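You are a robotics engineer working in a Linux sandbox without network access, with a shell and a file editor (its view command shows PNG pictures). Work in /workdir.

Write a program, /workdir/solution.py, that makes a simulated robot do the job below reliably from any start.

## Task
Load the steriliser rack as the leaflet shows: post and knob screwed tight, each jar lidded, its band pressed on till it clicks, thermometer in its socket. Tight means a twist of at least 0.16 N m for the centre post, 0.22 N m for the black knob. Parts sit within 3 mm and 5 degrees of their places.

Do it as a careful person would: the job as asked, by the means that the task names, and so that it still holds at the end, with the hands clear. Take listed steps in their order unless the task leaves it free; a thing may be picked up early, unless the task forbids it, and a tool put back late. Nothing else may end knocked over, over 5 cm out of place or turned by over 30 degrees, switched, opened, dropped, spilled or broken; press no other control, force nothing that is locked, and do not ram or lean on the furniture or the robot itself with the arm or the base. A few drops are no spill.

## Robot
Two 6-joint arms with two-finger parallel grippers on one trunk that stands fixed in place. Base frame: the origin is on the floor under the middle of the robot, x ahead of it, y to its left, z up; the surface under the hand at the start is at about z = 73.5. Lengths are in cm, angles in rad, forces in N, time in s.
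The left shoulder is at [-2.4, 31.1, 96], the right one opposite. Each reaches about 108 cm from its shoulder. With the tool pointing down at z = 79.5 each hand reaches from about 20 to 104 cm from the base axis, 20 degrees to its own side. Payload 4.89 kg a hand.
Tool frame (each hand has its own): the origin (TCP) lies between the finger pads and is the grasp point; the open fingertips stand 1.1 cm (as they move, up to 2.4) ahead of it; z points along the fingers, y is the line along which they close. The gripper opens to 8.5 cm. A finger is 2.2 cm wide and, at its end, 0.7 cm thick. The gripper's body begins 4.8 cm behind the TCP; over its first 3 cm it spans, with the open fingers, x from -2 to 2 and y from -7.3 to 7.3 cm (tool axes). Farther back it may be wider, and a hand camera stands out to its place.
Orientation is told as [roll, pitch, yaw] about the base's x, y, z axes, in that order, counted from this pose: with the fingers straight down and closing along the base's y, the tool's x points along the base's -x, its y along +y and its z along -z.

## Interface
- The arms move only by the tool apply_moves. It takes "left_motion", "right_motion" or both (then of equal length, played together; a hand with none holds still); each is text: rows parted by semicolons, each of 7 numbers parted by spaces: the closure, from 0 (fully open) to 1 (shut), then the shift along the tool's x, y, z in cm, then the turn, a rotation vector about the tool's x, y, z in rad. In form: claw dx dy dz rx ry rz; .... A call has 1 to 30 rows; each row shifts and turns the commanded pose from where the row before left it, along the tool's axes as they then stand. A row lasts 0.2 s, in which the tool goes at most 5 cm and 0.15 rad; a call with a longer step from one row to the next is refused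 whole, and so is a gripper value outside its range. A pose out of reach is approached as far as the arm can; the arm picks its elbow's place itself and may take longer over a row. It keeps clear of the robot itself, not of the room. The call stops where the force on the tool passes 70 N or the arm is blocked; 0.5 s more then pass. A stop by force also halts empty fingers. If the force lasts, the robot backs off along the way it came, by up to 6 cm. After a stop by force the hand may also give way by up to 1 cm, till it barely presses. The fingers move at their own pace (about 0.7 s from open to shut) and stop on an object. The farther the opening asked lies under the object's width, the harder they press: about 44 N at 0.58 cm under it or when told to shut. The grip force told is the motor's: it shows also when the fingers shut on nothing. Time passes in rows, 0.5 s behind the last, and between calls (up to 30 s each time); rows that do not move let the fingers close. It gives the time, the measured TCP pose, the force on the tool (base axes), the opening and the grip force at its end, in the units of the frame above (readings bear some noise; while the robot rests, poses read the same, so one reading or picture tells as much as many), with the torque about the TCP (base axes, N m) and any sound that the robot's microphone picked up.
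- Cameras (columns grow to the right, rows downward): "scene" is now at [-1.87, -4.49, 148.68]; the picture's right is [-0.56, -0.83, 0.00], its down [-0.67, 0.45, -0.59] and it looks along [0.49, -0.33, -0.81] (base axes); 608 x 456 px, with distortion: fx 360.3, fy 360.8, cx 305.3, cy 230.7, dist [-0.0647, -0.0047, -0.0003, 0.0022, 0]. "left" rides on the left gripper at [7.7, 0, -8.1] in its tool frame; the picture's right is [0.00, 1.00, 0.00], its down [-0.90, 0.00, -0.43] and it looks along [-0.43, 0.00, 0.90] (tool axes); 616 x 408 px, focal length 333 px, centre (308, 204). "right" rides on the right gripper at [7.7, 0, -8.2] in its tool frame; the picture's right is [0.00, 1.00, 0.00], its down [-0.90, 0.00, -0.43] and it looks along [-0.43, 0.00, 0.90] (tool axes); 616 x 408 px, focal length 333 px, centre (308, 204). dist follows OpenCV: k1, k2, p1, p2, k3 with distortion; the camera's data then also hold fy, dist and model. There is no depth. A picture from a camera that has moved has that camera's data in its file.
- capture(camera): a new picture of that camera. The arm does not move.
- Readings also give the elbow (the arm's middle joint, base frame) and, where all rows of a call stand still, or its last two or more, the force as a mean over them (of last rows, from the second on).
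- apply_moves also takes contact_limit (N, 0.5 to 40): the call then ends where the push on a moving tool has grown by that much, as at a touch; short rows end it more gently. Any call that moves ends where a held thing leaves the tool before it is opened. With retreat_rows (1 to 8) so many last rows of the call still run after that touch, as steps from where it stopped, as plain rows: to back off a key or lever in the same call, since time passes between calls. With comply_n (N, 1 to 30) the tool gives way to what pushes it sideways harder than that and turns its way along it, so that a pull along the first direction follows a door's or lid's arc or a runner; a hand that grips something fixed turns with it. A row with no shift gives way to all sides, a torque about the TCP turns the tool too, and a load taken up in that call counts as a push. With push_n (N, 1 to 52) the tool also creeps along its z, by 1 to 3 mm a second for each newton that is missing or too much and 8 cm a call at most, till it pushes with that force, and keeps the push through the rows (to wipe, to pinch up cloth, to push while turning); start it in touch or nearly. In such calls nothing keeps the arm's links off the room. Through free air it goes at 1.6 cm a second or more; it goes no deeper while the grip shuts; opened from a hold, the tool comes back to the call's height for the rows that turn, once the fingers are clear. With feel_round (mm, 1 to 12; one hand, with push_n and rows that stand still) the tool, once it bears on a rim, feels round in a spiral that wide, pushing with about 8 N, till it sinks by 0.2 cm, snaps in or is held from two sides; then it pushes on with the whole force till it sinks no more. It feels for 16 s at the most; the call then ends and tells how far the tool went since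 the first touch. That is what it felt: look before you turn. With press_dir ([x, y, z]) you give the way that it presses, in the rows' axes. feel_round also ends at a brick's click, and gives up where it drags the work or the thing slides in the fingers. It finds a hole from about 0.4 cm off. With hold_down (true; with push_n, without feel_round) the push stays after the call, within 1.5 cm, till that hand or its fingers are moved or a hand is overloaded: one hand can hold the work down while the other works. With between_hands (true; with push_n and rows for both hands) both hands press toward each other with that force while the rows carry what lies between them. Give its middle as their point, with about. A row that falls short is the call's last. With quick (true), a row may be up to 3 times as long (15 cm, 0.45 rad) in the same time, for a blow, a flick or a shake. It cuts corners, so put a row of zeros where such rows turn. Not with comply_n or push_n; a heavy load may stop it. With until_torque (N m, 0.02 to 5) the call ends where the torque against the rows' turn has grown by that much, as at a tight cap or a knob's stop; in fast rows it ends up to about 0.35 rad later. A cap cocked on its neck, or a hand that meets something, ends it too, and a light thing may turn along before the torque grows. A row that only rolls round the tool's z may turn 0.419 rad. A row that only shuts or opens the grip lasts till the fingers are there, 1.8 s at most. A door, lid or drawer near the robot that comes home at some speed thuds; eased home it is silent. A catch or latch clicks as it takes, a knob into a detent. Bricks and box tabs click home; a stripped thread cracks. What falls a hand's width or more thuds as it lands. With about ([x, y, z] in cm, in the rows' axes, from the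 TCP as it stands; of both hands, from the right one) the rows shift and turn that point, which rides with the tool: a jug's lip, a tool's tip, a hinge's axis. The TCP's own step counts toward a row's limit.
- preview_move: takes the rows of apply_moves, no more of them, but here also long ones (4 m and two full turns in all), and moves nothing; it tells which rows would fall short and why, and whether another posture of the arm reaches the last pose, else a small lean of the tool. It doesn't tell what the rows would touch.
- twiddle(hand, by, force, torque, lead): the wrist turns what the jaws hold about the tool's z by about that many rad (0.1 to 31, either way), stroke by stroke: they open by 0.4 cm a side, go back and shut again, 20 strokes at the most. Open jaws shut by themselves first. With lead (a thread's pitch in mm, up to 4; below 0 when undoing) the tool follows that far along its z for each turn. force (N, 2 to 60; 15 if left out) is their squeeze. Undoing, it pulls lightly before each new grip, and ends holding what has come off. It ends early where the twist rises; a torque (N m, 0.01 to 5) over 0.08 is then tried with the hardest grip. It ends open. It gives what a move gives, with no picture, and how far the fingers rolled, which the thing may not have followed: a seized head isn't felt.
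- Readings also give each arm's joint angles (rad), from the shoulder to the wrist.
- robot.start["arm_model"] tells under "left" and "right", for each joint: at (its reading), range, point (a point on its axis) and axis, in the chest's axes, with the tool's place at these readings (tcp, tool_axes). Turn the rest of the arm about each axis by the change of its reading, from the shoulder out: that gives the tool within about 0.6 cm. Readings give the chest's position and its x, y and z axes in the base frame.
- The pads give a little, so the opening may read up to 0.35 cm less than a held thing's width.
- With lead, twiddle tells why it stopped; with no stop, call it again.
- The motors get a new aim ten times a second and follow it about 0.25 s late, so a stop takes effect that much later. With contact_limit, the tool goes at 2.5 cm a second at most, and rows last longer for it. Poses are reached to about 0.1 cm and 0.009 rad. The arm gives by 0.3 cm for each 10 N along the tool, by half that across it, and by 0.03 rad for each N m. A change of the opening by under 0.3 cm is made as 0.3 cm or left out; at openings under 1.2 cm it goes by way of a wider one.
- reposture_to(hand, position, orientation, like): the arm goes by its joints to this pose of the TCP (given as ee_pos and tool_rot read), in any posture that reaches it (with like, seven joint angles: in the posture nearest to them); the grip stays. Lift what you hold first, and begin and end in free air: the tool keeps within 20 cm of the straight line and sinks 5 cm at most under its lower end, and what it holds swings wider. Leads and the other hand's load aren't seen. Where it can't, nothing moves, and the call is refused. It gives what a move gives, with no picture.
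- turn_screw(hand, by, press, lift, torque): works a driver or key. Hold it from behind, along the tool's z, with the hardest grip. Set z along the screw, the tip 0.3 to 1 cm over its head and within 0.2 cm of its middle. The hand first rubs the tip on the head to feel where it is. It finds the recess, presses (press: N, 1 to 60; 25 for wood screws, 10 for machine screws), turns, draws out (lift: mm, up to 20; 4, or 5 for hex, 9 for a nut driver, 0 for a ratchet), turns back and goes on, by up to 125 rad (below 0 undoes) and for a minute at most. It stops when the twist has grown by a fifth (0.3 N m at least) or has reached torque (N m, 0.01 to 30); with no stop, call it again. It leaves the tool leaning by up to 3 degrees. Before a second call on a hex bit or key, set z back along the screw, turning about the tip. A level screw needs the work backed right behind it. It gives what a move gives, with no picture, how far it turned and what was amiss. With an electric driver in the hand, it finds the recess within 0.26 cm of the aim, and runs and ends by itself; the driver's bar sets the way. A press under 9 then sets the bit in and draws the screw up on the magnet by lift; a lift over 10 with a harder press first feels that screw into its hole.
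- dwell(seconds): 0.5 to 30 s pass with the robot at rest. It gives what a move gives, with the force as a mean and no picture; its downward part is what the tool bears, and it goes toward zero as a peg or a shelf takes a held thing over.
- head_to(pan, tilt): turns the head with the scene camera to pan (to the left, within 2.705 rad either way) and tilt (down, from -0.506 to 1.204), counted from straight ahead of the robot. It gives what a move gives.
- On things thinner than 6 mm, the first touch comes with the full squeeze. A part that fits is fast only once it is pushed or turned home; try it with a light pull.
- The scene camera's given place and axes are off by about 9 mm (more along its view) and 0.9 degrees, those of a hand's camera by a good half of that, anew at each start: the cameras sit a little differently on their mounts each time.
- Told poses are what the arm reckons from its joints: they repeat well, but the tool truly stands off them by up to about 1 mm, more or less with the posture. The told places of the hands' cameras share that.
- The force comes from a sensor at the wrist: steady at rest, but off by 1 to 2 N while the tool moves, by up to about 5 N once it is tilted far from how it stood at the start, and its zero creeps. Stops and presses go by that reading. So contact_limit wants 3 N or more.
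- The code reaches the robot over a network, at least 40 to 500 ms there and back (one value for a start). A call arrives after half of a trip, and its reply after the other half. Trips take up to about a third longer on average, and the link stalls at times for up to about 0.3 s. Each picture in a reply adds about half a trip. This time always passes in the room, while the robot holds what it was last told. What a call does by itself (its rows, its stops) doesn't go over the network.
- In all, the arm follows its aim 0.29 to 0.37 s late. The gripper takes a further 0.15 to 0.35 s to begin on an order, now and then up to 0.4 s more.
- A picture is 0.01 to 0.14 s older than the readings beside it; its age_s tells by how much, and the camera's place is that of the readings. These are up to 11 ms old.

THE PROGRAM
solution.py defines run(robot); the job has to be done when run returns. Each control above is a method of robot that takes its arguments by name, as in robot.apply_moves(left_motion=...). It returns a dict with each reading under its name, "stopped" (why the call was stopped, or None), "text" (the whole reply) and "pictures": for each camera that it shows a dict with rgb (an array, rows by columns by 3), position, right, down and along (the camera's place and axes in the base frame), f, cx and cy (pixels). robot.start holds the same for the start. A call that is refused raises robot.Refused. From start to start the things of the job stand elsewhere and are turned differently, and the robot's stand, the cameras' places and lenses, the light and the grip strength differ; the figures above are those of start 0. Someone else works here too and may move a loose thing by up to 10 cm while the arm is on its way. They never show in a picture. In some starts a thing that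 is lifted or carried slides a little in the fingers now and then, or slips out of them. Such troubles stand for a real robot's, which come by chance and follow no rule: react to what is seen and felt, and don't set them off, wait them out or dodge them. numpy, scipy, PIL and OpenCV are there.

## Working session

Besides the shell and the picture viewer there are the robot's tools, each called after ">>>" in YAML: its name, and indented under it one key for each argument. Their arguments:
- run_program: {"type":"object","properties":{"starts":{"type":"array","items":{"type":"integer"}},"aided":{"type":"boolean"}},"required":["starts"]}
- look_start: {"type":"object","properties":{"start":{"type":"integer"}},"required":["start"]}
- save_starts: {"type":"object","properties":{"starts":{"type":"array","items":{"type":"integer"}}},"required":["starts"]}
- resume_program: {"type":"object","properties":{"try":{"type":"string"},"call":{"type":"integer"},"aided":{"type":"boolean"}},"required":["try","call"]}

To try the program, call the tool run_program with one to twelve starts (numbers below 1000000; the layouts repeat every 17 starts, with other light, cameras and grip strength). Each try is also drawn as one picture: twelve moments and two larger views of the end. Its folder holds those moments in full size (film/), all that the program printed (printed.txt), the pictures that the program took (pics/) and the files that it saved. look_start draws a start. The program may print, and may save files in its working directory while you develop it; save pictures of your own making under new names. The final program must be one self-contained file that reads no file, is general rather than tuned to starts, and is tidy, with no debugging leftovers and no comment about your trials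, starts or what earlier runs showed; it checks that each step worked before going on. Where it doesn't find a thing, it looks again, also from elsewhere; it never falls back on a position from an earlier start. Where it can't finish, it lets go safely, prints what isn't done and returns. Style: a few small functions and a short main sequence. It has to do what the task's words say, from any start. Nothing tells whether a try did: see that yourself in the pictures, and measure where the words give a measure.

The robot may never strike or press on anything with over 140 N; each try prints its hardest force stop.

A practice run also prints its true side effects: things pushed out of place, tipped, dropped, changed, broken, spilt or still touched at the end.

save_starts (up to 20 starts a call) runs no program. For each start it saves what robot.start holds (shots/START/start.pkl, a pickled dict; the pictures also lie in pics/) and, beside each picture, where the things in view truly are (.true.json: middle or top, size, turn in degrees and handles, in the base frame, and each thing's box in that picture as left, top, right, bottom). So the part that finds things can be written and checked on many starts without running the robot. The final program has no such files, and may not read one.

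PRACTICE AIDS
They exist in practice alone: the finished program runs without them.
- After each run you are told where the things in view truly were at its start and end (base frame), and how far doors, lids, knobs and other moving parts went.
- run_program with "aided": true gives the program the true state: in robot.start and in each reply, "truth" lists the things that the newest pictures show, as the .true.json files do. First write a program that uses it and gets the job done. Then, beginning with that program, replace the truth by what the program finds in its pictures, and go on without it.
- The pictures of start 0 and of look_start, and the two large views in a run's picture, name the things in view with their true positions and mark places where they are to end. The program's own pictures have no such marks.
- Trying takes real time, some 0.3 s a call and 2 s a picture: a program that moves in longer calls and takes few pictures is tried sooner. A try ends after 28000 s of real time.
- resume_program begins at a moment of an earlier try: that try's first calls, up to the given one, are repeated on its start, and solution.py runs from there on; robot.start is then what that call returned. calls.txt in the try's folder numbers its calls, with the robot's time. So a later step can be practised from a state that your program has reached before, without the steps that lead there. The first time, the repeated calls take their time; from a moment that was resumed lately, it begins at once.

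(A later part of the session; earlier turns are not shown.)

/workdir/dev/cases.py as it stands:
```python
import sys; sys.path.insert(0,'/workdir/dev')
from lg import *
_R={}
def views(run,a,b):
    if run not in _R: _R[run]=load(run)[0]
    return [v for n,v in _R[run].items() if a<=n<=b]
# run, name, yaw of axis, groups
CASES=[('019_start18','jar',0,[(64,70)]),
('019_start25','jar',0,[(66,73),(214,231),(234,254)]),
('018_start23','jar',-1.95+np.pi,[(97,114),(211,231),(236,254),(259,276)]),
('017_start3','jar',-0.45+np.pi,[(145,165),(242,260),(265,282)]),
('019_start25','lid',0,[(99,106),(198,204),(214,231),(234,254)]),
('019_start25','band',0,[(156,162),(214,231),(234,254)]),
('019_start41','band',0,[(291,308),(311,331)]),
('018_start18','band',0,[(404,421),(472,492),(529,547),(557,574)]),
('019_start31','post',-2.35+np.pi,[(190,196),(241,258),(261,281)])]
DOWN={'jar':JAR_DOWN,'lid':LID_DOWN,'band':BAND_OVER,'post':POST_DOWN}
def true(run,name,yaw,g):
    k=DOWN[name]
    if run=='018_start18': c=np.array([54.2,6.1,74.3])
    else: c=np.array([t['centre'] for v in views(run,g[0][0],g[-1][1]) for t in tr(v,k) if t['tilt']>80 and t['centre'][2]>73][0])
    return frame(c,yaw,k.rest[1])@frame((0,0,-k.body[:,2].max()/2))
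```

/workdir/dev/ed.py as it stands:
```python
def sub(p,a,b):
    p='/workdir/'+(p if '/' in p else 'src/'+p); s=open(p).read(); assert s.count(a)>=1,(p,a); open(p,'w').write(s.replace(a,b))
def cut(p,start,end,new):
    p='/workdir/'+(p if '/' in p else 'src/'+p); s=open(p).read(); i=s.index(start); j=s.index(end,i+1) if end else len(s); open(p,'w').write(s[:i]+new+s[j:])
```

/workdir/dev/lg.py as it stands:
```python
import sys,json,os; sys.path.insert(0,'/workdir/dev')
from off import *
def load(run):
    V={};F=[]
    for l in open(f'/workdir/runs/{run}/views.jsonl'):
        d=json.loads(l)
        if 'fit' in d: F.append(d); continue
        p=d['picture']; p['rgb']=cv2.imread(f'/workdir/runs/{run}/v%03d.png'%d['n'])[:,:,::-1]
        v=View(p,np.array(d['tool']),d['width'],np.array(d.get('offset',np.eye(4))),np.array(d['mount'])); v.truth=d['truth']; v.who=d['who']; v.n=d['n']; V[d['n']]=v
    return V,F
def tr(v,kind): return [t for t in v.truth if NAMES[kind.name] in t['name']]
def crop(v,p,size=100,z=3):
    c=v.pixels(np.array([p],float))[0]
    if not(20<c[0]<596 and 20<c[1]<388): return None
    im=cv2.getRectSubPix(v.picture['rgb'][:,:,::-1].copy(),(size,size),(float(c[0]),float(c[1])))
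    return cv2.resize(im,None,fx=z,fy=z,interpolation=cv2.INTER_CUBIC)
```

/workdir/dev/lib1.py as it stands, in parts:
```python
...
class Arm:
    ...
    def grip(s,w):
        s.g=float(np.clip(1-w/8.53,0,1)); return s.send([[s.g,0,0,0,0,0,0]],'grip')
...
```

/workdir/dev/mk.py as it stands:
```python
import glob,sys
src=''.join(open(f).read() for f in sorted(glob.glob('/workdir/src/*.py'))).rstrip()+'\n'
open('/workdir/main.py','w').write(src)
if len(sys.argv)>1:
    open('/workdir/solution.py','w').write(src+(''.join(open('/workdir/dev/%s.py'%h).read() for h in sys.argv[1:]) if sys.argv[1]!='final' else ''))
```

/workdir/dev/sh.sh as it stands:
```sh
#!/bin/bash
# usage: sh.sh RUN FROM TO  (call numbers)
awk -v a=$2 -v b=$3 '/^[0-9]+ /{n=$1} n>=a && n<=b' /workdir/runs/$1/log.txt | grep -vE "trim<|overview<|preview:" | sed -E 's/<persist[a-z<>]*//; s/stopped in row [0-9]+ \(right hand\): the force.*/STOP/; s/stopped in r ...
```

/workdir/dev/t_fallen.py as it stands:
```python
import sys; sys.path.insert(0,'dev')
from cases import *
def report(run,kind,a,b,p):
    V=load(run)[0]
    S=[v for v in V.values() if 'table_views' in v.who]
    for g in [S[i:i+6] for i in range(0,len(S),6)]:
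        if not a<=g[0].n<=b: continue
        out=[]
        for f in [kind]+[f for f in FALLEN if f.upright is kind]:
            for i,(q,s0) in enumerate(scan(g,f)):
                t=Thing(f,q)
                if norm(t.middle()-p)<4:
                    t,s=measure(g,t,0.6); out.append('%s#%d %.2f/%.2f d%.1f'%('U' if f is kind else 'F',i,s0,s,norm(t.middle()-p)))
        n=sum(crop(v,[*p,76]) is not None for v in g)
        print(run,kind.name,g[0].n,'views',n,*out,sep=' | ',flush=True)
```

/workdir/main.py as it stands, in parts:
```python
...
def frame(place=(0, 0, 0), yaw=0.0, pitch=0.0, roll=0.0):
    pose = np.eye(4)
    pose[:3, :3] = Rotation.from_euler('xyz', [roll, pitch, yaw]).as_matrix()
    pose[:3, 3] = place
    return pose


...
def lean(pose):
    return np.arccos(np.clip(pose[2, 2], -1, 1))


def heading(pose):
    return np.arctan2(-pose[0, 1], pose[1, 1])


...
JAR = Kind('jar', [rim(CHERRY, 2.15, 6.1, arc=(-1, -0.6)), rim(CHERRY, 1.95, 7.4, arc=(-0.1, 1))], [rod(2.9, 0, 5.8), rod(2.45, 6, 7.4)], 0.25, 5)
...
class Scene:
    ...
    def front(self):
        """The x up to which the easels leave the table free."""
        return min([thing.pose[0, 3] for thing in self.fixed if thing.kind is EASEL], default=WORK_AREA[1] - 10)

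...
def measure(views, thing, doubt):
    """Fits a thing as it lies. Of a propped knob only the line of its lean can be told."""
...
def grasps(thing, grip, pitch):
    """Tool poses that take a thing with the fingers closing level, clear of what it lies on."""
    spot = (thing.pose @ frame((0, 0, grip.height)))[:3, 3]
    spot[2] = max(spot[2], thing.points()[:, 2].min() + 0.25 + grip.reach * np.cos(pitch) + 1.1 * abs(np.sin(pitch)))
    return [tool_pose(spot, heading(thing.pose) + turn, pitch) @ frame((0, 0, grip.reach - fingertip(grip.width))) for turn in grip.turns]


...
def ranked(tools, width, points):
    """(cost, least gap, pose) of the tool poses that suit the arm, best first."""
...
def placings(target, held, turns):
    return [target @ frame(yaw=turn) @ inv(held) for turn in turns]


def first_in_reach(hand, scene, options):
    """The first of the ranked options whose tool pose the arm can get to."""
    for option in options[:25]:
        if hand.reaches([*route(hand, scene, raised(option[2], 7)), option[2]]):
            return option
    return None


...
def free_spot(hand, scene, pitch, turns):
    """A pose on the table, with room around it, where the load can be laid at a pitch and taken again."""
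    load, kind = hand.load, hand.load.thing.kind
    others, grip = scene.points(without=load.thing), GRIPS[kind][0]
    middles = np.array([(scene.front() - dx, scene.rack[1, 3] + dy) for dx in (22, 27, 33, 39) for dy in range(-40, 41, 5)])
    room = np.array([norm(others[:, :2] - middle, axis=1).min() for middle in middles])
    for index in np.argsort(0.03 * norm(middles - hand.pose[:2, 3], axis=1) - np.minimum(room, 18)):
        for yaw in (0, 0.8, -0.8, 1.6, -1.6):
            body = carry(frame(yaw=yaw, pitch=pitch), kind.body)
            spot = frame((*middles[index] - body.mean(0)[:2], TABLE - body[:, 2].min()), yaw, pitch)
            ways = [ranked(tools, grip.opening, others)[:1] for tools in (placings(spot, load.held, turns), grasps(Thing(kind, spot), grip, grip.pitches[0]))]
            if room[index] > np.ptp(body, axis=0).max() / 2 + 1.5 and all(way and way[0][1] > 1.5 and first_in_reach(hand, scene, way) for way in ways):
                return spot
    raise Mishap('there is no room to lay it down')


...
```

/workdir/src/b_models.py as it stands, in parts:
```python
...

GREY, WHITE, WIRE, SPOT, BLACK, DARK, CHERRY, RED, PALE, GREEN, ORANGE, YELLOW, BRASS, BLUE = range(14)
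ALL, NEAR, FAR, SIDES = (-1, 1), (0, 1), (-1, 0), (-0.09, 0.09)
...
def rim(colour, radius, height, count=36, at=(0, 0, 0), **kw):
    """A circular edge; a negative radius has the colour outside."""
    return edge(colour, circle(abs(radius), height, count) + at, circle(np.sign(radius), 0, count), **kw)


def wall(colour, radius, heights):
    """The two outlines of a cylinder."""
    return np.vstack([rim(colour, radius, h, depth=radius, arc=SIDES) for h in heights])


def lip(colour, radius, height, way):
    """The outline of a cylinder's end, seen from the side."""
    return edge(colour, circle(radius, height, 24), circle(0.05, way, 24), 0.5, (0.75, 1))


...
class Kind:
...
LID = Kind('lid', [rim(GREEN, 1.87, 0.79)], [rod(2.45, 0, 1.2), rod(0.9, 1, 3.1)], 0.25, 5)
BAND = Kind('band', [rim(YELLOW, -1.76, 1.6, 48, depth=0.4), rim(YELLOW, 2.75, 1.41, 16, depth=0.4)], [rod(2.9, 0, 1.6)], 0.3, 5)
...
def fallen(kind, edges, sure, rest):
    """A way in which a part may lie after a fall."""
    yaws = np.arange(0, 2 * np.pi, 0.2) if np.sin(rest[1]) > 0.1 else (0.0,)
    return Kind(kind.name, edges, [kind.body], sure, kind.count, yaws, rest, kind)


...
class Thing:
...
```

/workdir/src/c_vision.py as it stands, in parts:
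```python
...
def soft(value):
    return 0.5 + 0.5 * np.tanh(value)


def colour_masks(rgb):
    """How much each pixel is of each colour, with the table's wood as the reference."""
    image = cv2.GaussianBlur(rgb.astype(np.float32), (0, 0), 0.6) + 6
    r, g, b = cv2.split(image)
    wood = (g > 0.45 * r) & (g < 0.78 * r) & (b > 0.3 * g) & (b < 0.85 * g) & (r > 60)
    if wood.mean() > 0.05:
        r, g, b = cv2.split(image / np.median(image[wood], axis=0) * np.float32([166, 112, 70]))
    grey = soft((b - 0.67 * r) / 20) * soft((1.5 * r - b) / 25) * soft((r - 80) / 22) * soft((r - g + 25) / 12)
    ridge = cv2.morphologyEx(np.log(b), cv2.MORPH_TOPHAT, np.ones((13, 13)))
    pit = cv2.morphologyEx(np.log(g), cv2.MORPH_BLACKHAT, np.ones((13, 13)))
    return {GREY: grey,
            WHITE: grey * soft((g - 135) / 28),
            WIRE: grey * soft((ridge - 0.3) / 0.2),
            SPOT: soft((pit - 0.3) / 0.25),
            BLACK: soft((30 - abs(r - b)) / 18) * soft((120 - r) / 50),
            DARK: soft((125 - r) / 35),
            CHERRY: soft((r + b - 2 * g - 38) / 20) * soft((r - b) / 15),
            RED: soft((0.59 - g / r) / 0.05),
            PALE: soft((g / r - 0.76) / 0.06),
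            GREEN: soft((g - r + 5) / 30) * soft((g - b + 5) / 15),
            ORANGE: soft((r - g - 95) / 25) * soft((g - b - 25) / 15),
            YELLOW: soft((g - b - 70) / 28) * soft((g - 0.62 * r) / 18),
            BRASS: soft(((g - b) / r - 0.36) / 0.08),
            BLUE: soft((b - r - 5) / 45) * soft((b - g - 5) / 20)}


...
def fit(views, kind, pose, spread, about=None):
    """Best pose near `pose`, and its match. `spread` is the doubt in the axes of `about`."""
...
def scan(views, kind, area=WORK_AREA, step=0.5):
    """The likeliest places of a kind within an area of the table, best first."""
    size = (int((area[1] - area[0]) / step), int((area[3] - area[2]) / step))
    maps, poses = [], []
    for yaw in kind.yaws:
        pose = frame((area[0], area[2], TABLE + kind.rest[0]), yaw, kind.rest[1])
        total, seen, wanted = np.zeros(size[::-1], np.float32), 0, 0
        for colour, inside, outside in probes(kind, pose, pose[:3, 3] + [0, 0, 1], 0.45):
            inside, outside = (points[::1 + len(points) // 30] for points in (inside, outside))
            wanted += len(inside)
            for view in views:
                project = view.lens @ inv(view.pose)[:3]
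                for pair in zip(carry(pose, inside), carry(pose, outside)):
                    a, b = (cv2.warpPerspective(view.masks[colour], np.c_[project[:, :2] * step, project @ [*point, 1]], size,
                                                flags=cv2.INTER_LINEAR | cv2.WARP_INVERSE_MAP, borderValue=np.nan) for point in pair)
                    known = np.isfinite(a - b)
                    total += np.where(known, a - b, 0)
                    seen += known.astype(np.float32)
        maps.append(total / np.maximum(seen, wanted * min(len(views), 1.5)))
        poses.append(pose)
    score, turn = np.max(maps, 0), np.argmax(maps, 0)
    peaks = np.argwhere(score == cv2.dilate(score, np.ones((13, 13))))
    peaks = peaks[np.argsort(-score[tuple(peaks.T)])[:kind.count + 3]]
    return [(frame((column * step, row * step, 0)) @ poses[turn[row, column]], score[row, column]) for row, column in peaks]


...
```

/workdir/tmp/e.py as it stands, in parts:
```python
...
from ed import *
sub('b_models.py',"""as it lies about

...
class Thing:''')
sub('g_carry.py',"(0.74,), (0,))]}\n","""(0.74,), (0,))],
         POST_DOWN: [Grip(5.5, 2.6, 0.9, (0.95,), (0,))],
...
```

View /workdir/tmp/m.png

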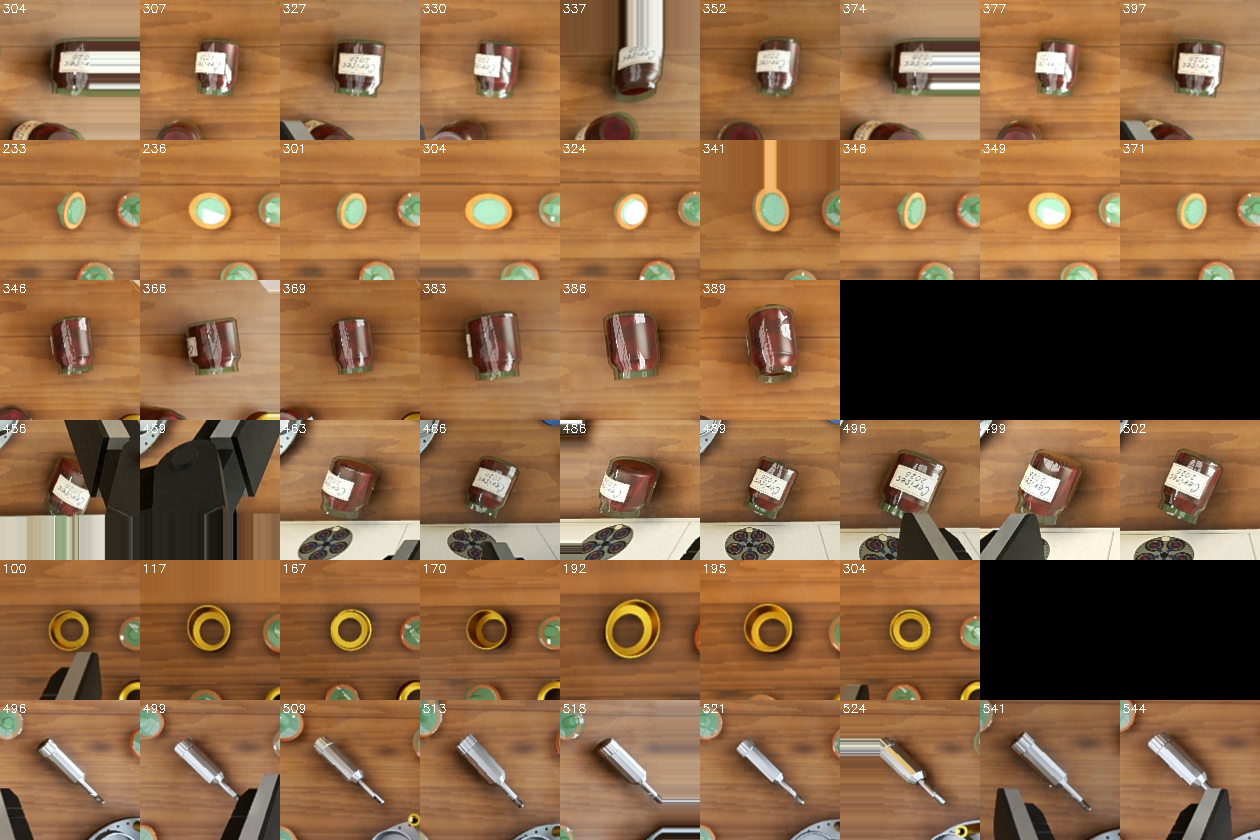

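```bash
cd /workdir && cat > tmp/var.py <<'E'
import sys; sys.path.insert(0,'dev')
from cases import *
_cm=M.colour_masks
def cm(rgb):
    m=_cm(rgb)
    image = cv2.GaussianBlur(rgb.astype(np.float32), (0, 0), 0.6) + 6
    r, g, b = cv2.split(image)
    wood = (g > 0.45 * r) & (g < 0.78 * r) & (b > 0.3 * g) & (b < 0.85 * g) & (r > 60)
    r, g, b = cv2.split(image / np.median(image[wood], axis=0) * np.float32([166, 112, 70]))
    m[20]=np.maximum(m[YELLOW],m[BRASS])
    m[21]=soft(((g-b)/r-0.36)/0.08+(g-b-50)/40)
    m[22]=soft((r-200)/15)
    m[23]=np.maximum(m[ORANGE],m[22])
    m[24]=soft((r-b-125)/25)
    m[25]=soft((r-g-95)/25+(r-180)/12)
    return m
M.colour_masks=cm
G=[('020_start7',(32.5,-0.8),657,676),('020_start7',(32.5,-0.8),805,822),('020_start7',(32.5,-0.8),826,847),('020_start6',(37.5,-5.9),641,660),
('019_start25',(32.5,-6),214,231),('019_start25',(32.5,-6),234,254),('019_start41',(49,9),291,308),('018_start18',(54.4,6.2),404,421),('021_start14',(44,-93.4),100,117),('021_start14',(44,-93.4),167,170),('021_start14',(44,-93.4),192,198),('020_start14',(32.5,-25.9),675,686),
('019_start25',(63,9.3),214,231),('019_start41',(62,-92),291,308),('019_start31',(32,-91),261,281),('019_start31',(32,-91),241,258),('020_start7',(47.9,-59.5),657,676)]
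U=[fit(views(run,a,b),BAND,frame((*p,73.5)),(0.6,0.6,0,0,0,0))[1] for run,p,a,b in G]
print('U ',*['%.2f'%u for u in U[:12]],'| up:',*['%.2f'%u for u in U[12:]])
for c in (BRASS,20,21):
    k=Kind('band',[rim(c, -1.76, 1.45, 48, depth=0.4), rim(c, 2.85, 0, 24, depth=0.2)],[BAND.body],0.3)
    out=['%.2f'%fit(views(run,a,b),k,frame((*p,75.1),0,np.pi),(0.6,0.6,0,0,0,0))[1] for run,p,a,b in G]
    print(c,*out[:12],'| up:',*out[12:])
G=[('021_start1',(43.1,-86.3),233,250),('021_start1',(43.1,-86.3),301,318),('021_start1',(43.1,-86.3),324,341),('019_start25',(46,-96.3),214,231),('019_start25',(46,-96.3),99,106),('021_start14',(63.8,-91.5),167,185),('021_start2',(48.8,-104.5),292,312),('021_start10',(55,-100),229,248),
('021_start1',(64.2,-79.9),233,250),('021_start14',(44.5,-83.6),167,185),('021_start14',(54.4,-94.5),167,185)]
def best(k,vs,p):
    return max(measure(vs,Thing(k,q),0.6)[1] for q,_ in scan(vs,k,(p[0]-4,p[0]+4,p[1]-4,p[1]+4))[:1])
print('U ',*['%.2f'%best(LID,views(run,a,b),p) for run,p,a,b in G])
for c in (ORANGE,22,23,24,25):
    k=fallen(LID,[rim(GREEN, 1.7, 0.3), rim(c, 2.4, 0.42, depth=0.3)], 0.3, (2.8, 2.4))
    k2=fallen(LID,[rim(c, -1.7, 0.3,depth=0.3), rim(c, 2.4, 0.42, depth=0.3)], 0.3, (2.8, 2.4))
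    print(c,*['%.2f'%best(k,views(run,a,b),p) for run,p,a,b in G],'  ',*['%.2f'%best(k2,views(run,a,b),p) for run,p,a,b in G])
E
python tmp/var.py
```

```text
U  0.12 0.15 0.06 0.19 0.25 0.29 0.31 0.30 0.48 0.30 0.42 0.19 | up: 0.82 0.79 0.19 0.68 0.86
12 0.39 0.45 0.41 0.46 0.49 0.50 0.54 0.46 0.35 0.39 0.45 0.58 | up: 0.24 0.41 0.36 0.42 0.32
20 0.40 0.45 0.41 0.47 0.49 0.50 0.53 0.47 0.41 0.39 0.45 0.58 | up: 0.26 0.41 0.36 0.42 0.33
21 0.48 0.54 0.59 0.57 0.58 0.64 0.58 0.51 0.43 0.43 0.48 0.65 | up: 0.27 0.47 0.42 0.44 0.37
U  0.29 0.39 0.32 0.27 0.35 0.23 0.45 0.32 0.78 0.75 0.72
10 0.25 0.29 0.28 0.50 0.62 0.36 0.68 0.64 0.38 0.18 0.18    0.02 0.05 0.04 0.34 0.36 0.31 0.34 0.30 0.03 0.02 0.04
22 0.60 0.63 0.64 0.45 0.54 0.39 0.78 0.66 0.72 0.22 0.22    0.64 0.64 0.61 0.32 0.26 0.35 0.47 0.43 0.58 0.08 0.11
23 0.59 0.62 0.63 0.48 0.61 0.36 0.75 0.67 0.71 0.24 0.21    0.63 0.62 0.60 0.37 0.34 0.34 0.45 0.45 0.57 0.10 0.12
24 0.32 0.40 0.46 0.47 0.61 0.35 0.72 0.70 0.43 0.18 0.20    0.17 0.31 0.31 0.46 0.47 0.36 0.45 0.52 0.12 0.06 0.11
25 0.57 0.61 0.64 0.52 0.63 0.40 0.81 0.71 0.70 0.21 0.24    0.52 0.58 0.60 0.47 0.41 0.42 0.48 0.54 0.49 0.09 0.16
```

```bash
cd /workdir && python - <<'E'
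import sys; sys.path.insert(0,'dev')
from ed import *
sub('c_vision.py',"ORANGE: soft((r - g - 95) / 25) * soft((g - b - 25) / 15)","ORANGE: soft((r - g - 95) / 25 + (r - 180) / 12)")
sub('c_vision.py',"BRASS: soft(((g - b) / r - 0.36) / 0.08)","BRASS: soft(((g - b) / r - 0.36) / 0.08 + (g - b - 50) / 40)")
sub('c_vision.py',"[:kind.count + 3]]","[:kind.count * (4 if kind.upright else 1) + 3]]")
sub('g_carry.py',"""    middles = np.array([(scene.front() - dx, scene.rack[1, 3] + dy) for dx in (22, 27, 33, 39) for dy in range(-40, 41, 5)])""",
"""    middles = np.array([(scene.front() - dx, scene.rack[1, 3] + dy) for dx in (22, 26, 30, 34, 38) for dy in range(-40, 41, 4)])""")
cut('g_carry.py',"            ways = [ranked(","                return spot","""            ways = [placings(spot, load.held, turns)] + [grasps(Thing(kind, spot), grip, grip.pitches[0])] * (pitch > 1)
            best = [ranked(tools, grip.opening, others)[:1] for tools in ways]
            if room[index] > np.ptp(body[:, :2], axis=0).max() / 2 + 1.5 and all(way and way[0][1] > 1 and first_in_reach(hand, scene, way) for way in best):
""")
E
python dev/mk.py; sed -n '/^def free_spot/,/^def lay_free/p' main.py
(python - <<'E' > tmp/f1.txt &
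import sys; sys.path.insert(0,'dev')
from t_fallen import *
report('021_start1',JAR,298,400,(43.5,-8.9))
E
python - <<'E' > tmp/f2.txt
import sys; sys.path.insert(0,'dev')
from t_fallen import *
report('021_start6',JAR,337,350,(36.7,-2.4))
report('021_start2',JAR,450,460,(71.6,-34))
E
wait); cat tmp/f1.txt tmp/f2.txt; f() { dev/sh.sh $1 $2 $3 260 | sed -E 's/<genexpr>|measure<|relocate<|<<//g; s/<stand_up[a-z<]*//' | grep -vE "^[0-9]+ (move|holds|open<release|open<take.* 0$)" | cut -c1-170; }; f 021_start6 240 263
```

```text
def free_spot(hand, scene, pitch, turns):
    """A pose on the table, with room around it, where the load can be laid at a pitch and taken again."""
    load, kind = hand.load, hand.load.thing.kind
    others, grip = scene.points(without=load.thing), GRIPS[kind][0]
    middles = np.array([(scene.front() - dx, scene.rack[1, 3] + dy) for dx in (22, 26, 30, 34, 38) for dy in range(-40, 41, 4)])
    room = np.array([norm(others[:, :2] - middle, axis=1).min() for middle in middles])
    for index in np.argsort(0.03 * norm(middles - hand.pose[:2, 3], axis=1) - np.minimum(room, 18)):
        for yaw in (0, 0.8, -0.8, 1.6, -1.6):
            body = carry(frame(yaw=yaw, pitch=pitch), kind.body)
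            spot = frame((*middles[index] - body.mean(0)[:2], TABLE - body[:, 2].min()), yaw, pitch)
            ways = [placings(spot, load.held, turns)] + [grasps(Thing(kind, spot), grip, grip.pitches[0])] * (pitch > 1)
            best = [ranked(tools, grip.opening, others)[:1] for tools in ways]
            if room[index] > np.ptp(body[:, :2], axis=0).max() / 2 + 1.5 and all(way and way[0][1] > 1 and first_in_reach(hand, scene, way) for way in best):
                return spot
    raise Mishap('there is no room to lay it down')


def lay_free(hand, scene, pitch):
021_start1 | jar | 301 | views | 2 | U#4 0.14/0.16 d1.6 | F#14 0.32/0.36 d2.3
021_start1 | jar | 324 | views | 4 | U#4 0.13/0.08 d3.0 | F#17 0.29/0.31 d1.2
021_start1 | jar | 346 | views | 1
021_start1 | jar | 371 | views | 2 | U#4 0.14/0.14 d1.5 | F#14 0.31/0.38 d2.3
021_start1 | jar | 394 | views | 4 | U#4 0.13/0.09 d3.0 | F#13 0.29/0.32 d1.2
021_start6 | jar | 340 | views | 1 | U#4 0.17/0.21 d1.2 | F#4 0.34/0.26 d1.8
021_start2 | jar | 453 | views | 4
240 feel<lay_free<_tip<job cl5 [37.47 -87.25 77.20] [0.01 1.28 -1.59] F [-2 0 -2] w 4.84 39
241 feel<lay_free<_tip<job cl4 [37.45 -87.33 76.16] [0.00 1.28 -1.60] F [-2 0 -3] w 4.84 39 STOP
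   choose ('lid', 'cost 0.01 gap 6.36', '[37.52 -85.25 77.21]', 'yaw -1.60', 'sin pitch 0.00', 0.7, 0.7)
   fit lid <<ins v253 [39.03 -86.44 76.30] lean 137.5 moved [1.50 -1.66 0.00] score 0.37 err [0.14 -0.07 0.06] tilt 136
   fit lid <<ins v253 [38.45 -86.72 73.50] moved [0.94 -1.14 0.00] score 0.39 err [0.05 0.58 -0.05] tilt 136
256 feel<take<_tip<job cl8 [37.42 -85.25 84.25] [0.00 -0.00 -1.60] F [0 -0 0] w 6.17 0
   fit lid <<tak v257 [38.78 -87.32 73.50] moved [0.33 -0.60 0.00] score 0.42 err [0.38 -0.02 -0.05] tilt 136
260 feel<take<_tip<job cl8 [38.84 -87.36 75.75] [-0.01 0.00 -3.14] F [0 0 0] w 6.17 0
262 open<take<_tip<job  [38.75 -87.30 75.90] [0.00 -0.00 3.14] F [0 -0 0] w 4.43 18
!! MISHAP the fingers missed it
```

```bash
cd /workdir && python - <<'E'
import sys; sys.path.insert(0,'dev')
from lg import *
for run,a,b in [('021_start1',298,500),('021_start6',337,392),('021_start2',450,505),('021_start14',301,345),('021_start10',373,410),('020_start16',145,300),('020_start7',215,360),('020_start9',221,250),('020_start14',136,165)]:
    V,F=load(run)
    T={}
    for n,v in V.items():
        if a<=n<=b:
            for t in tr(v,JAR):
                if t['tilt']>80: T.setdefault(tuple(t['centre'][:2]),[]).append(n)
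    print(run,{k:(x[0],x[-1]) for k,x in T.items()},[(f['views'],np.round(heading(np.array(f['pose'])),2),round(f['score'],2)) for f in F if f['fit']=='jar' and lean(np.array(f['pose']))>1 and a<=f['views'][0]<=b and len(f['views'])==4][:2])
E
```

```text
021_start1 {(42.5, -7.9): (301, 474), (42.4, -5.4): (494, 500)} [([462, 465, 468, 474], np.float64(-0.07), 0.37), ([462, 465, 468, 474], np.float64(2.92), 0.21)]
021_start6 {(36.3, -2.1): (340, 389)} [([383, 386, 389, 395], np.float64(0.13), 0.51), ([383, 386, 389, 395], np.float64(-3.03), 0.24)]
021_start2 {(71.1, -34.1): (453, 502)} [([496, 499, 502, 508], np.float64(-0.41), 0.37), ([496, 499, 502, 508], np.float64(2.76), 0.21)]
021_start14 {(49.2, 6.3): (304, 338)} [([325, 328, 332, 338], np.float64(1.68), 0.66), ([325, 328, 332, 338], np.float64(-1.47), 0.32)]
021_start10 {(44.5, -6.7): (376, 409)} [([397, 400, 403, 409], np.float64(-1.52), 0.45), ([397, 400, 403, 409], np.float64(1.76), 0.26)]
020_start16 {(41.3, -1.6): (148, 290)} [([279, 282, 285, 290], np.float64(-1.7), 0.42), ([279, 282, 285, 290], np.float64(1.45), 0.26)]
020_start7 {(38.2, -73.9): (228, 360)} [([360, 363, 366, 371], np.float64(-0.05), 0.39), ([360, 363, 366, 371], np.float64(-3.12), 0.23)]
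020_start9 {(47.1, -12.9): (224, 250)} [([247, 250, 253, 258], np.float64(2.44), 0.47), ([247, 250, 253, 258], np.float64(-0.64), 0.18)]
020_start14 {(39.1, -26.9): (141, 164)} [([164, 167, 170, 175], np.float64(0.84), 0.6), ([164, 167, 170, 175], np.float64(-2.3), 0.38)]
```

```bash
cd /workdir && cat > tmp/var.py <<'E'
import sys; sys.path.insert(0,'dev')
from cases import *
_cm=M.colour_masks
def cm(rgb):
    m=_cm(rgb)
    image = cv2.GaussianBlur(rgb.astype(np.float32), (0, 0), 0.6) + 6
    r, g, b = cv2.split(image)
    wood = (g > 0.45 * r) & (g < 0.78 * r) & (b > 0.3 * g) & (b < 0.85 * g) & (r > 60)
    r, g, b = cv2.split(image / np.median(image[wood], axis=0) * np.float32([166, 112, 70]))
    m[20]=soft((b/g-0.78)/0.1)
    m[21]=np.maximum(m[RED],m[20])
    m[22]=soft((0.59-g/r)/0.05+(b/g-0.7)/0.1)
    m[23]=soft((22-(g-b))/10)
    m[24]=soft((14-(g-b))/8)
    m[25]=np.maximum(m[24],m[WHITE])
    return m
M.colour_masks=cm
C=[('021_start1',(42.5,-7.9),-0.07,[(301,318),(324,340),(346,365),(462,468)]),('021_start6',(36.3,-2.1),0.13,[(340,357),(363,380)]),('021_start2',(71.1,-34.1),-0.41,[(453,470),(476,493)]),('021_start14',(49.2,6.3),1.68,[(304,322)]),
('021_start10',(44.5,-6.7),-1.52,[(376,394)]),('020_start16',(41.3,-1.6),-1.7,[(148,166),(256,276)]),('018_start23',(74,-20.1),1.19,[(97,114),(211,231),(236,254)]),('017_start3',(30.5,-44),2.69,[(145,165),(265,282)])]
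def mk(c): return fallen(JAR, [wall(c, 2.55, (0.8, 2, 3, 4, 5)), wall(c, 2.1, (6.1, 6.5)), lip(c, 2.5, 0.4, -1), lip(PALE, 2.1, 6.8, -1), lip(PALE, 2.4, 7.4, 1)], 0.26, (2.9, np.pi / 2))
for c in map(int,sys.argv[1:]):
    k=mk(c); M.JAR_DOWN=k; out=[]
    for run,p,yaw,g in C:
        for a,b in g:
            vs=views(run,a,b)
            q,s0=scan(vs,k,(p[0]-9,p[0]+9,p[1]-9,p[1]+9))[0]
            t,s=measure(vs,Thing(k,q),0.6)
            out.append('%.2f/%.2f(%.1f,%.0f)'%(s0,s,norm((t.pose@frame((0,0,3.7)))[:2,3]-p),abs(np.degrees((heading(t.pose)-yaw+np.pi)%(2*np.pi)-np.pi))))
    print(c,*out,flush=True)
E
(python tmp/var.py 7 20 21 > tmp/f1.txt & python tmp/var.py 23 24 25 22 > tmp/f2.txt; wait); cat tmp/f1.txt tmp/f2.txt
```

```text
7 0.34/0.36(0.8,179) 0.30/0.31(0.1,1) 0.32/0.20(10.5,154) 0.36/0.24(11.9,142) 0.35/0.26(2.0,89) 0.48/0.39(0.1,3) 0.24/0.33(0.2,1) 0.37/0.39(0.2,2) 0.71/0.65(0.1,1) 0.44/0.44(0.1,2) 0.25/0.14(14.6,135) 0.36/0.50(0.1,3) 0.36/0.37(0.1,3) 0.43/0.30(0.2,5) 0.41/0.33(0.3,3) 0.44/0.45(0.2,2) 0.32/0.20(1.7,2)
20 0.55/0.29(0.1,7) 0.48/0.43(0.2,3) 0.31/0.43(0.1,2) 0.55/0.49(0.1,4) 0.30/0.24(2.3,87) 0.50/0.37(0.2,1) 0.32/0.23(1.4,0) 0.39/0.25(0.1,6) 0.36/0.23(0.4,3) 0.40/0.35(0.2,2) 0.35/0.28(11.5,130) 0.39/0.51(0.3,1) 0.32/0.17(6.6,138) 0.29/0.18(5.0,67) 0.26/0.27(0.3,16) 0.50/0.34(0.4,3) 0.33/0.26(0.1,9)
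21 0.50/0.38(0.0,2) 0.48/0.49(0.2,1) 0.32/0.24(10.5,156) 0.58/0.53(0.1,4) 0.33/0.22(1.9,77) 0.46/0.52(0.1,0) 0.39/0.40(0.3,2) 0.49/0.43(0.3,2) 0.72/0.65(0.1,0) 0.49/0.51(0.0,1) 0.35/0.28(11.5,129) 0.42/0.60(0.1,2) 0.32/0.16(6.6,138) 0.36/0.31(0.3,10) 0.38/0.34(0.4,7) 0.61/0.46(0.2,1) 0.44/0.38(0.2,0)bash:  7065 Killed                     python tmp/var.py 23 24 25 22 > tmp/f2.txt
```

```bash
cd /workdir && sed -i 's/^    return m$/    return {k:m[k] for k in [PALE]+list(map(int,sys.argv[1:]))}/; s/m\[25\]=np.maximum(m\[24\],m\[WHITE\])/m[25]=np.maximum(m[24],m[WHITE]); m[26]=np.maximum(m[RED],m[23]); m[27]=soft((np.maximum((0.59-g\/r)\/0.05,(b\/g-0.78)\/0.1)+np.maximum((22-g+b)\/10,0)*0.5))/' tmp/var.py && (python tmp/var.py 23 25 > tmp/f1.txt & python tmp/var.py 26 22 > tmp/f2.txt; wait); cat tmp/f1.txt tmp/f2.txt
```

```text
23 0.50/0.37(0.1,3) 0.47/0.44(0.1,1) 0.31/0.18(11.1,61) 0.55/0.52(0.1,4) 0.33/0.49(0.1,1) 0.51/0.46(0.1,0) 0.26/0.18(2.2,23) 0.34/0.30(0.1,6) 0.57/0.45(0.0,1) 0.50/0.44(0.1,0) 0.36/0.28(11.5,130) 0.39/0.56(0.0,1) 0.31/0.16(6.6,138) 0.31/0.26(0.3,8) 0.27/0.27(0.4,8) 0.49/0.39(0.1,0) 0.35/0.34(0.2,0)
25 0.56/0.37(0.8,178) 0.51/0.45(0.1,1) 0.34/0.48(0.3,4) 0.60/0.52(0.1,4) 0.34/0.49(0.1,1) 0.53/0.44(0.2,2) 0.32/0.28(0.3,1) 0.41/0.35(0.2,6) 0.50/0.37(0.1,2) 0.53/0.49(0.0,1) 0.37/0.30(11.5,131) 0.48/0.54(0.1,2) 0.34/0.18(6.6,138) 0.35/0.28(0.3,8) 0.34/0.32(0.3,16) 0.55/0.34(0.4,2) 0.38/0.33(0.1,7)
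26 0.48/0.37(0.1,2) 0.46/0.44(0.1,1) 0.33/0.21(10.5,177) 0.55/0.53(0.1,4) 0.32/0.21(4.3,91) 0.49/0.48(0.1,0) 0.31/0.35(0.2,1) 0.38/0.31(0.2,1) 0.66/0.60(0.1,0) 0.50/0.46(0.1,1) 0.36/0.28(11.5,130) 0.40/0.57(0.0,0) 0.31/0.16(6.6,138) 0.32/0.25(0.3,9) 0.29/0.28(0.3,9) 0.50/0.42(0.1,1) 0.38/0.37(0.1,1)
22 0.36/0.40(0.8,180) 0.39/0.33(0.2,0) 0.32/0.19(10.5,172) 0.47/0.44(0.2,0) 0.31/0.25(2.0,88) 0.57/0.41(0.2,3) 0.28/0.30(0.1,5) 0.38/0.38(0.1,6) 0.70/0.56(0.1,1) 0.51/0.44(0.1,1) 0.28/0.43(0.0,2) 0.43/0.51(0.0,2) 0.45/0.35(0.2,8) 0.49/0.36(0.3,9) 0.43/0.37(0.4,11) 0.52/0.47(0.3,3) 0.39/0.29(0.2,1)
```

```bash
cd /workdir && python - <<'E'
import sys; sys.path.insert(0,'dev')
from ed import *
sub('c_vision.py',"RED: soft((0.59 - g / r) / 0.05)","FILLING: soft(np.maximum((0.59 - g / r) / 0.05, (b / g - 0.78) / 0.1))")
sub('b_models.py',"CHERRY, RED, PALE","CHERRY, FILLING, PALE")
sub('b_models.py',"(RED, ","(FILLING, ")
sub('b_models.py',"lip(PALE, 2.4, 7.4, 1)], 0.26,","lip(PALE, 2.4, 7.4, 1)], 0.3,")
E
python dev/mk.py hook && python -c "import solution" && rm -f log.txt views.jsonl
```

```text
(no output)
```

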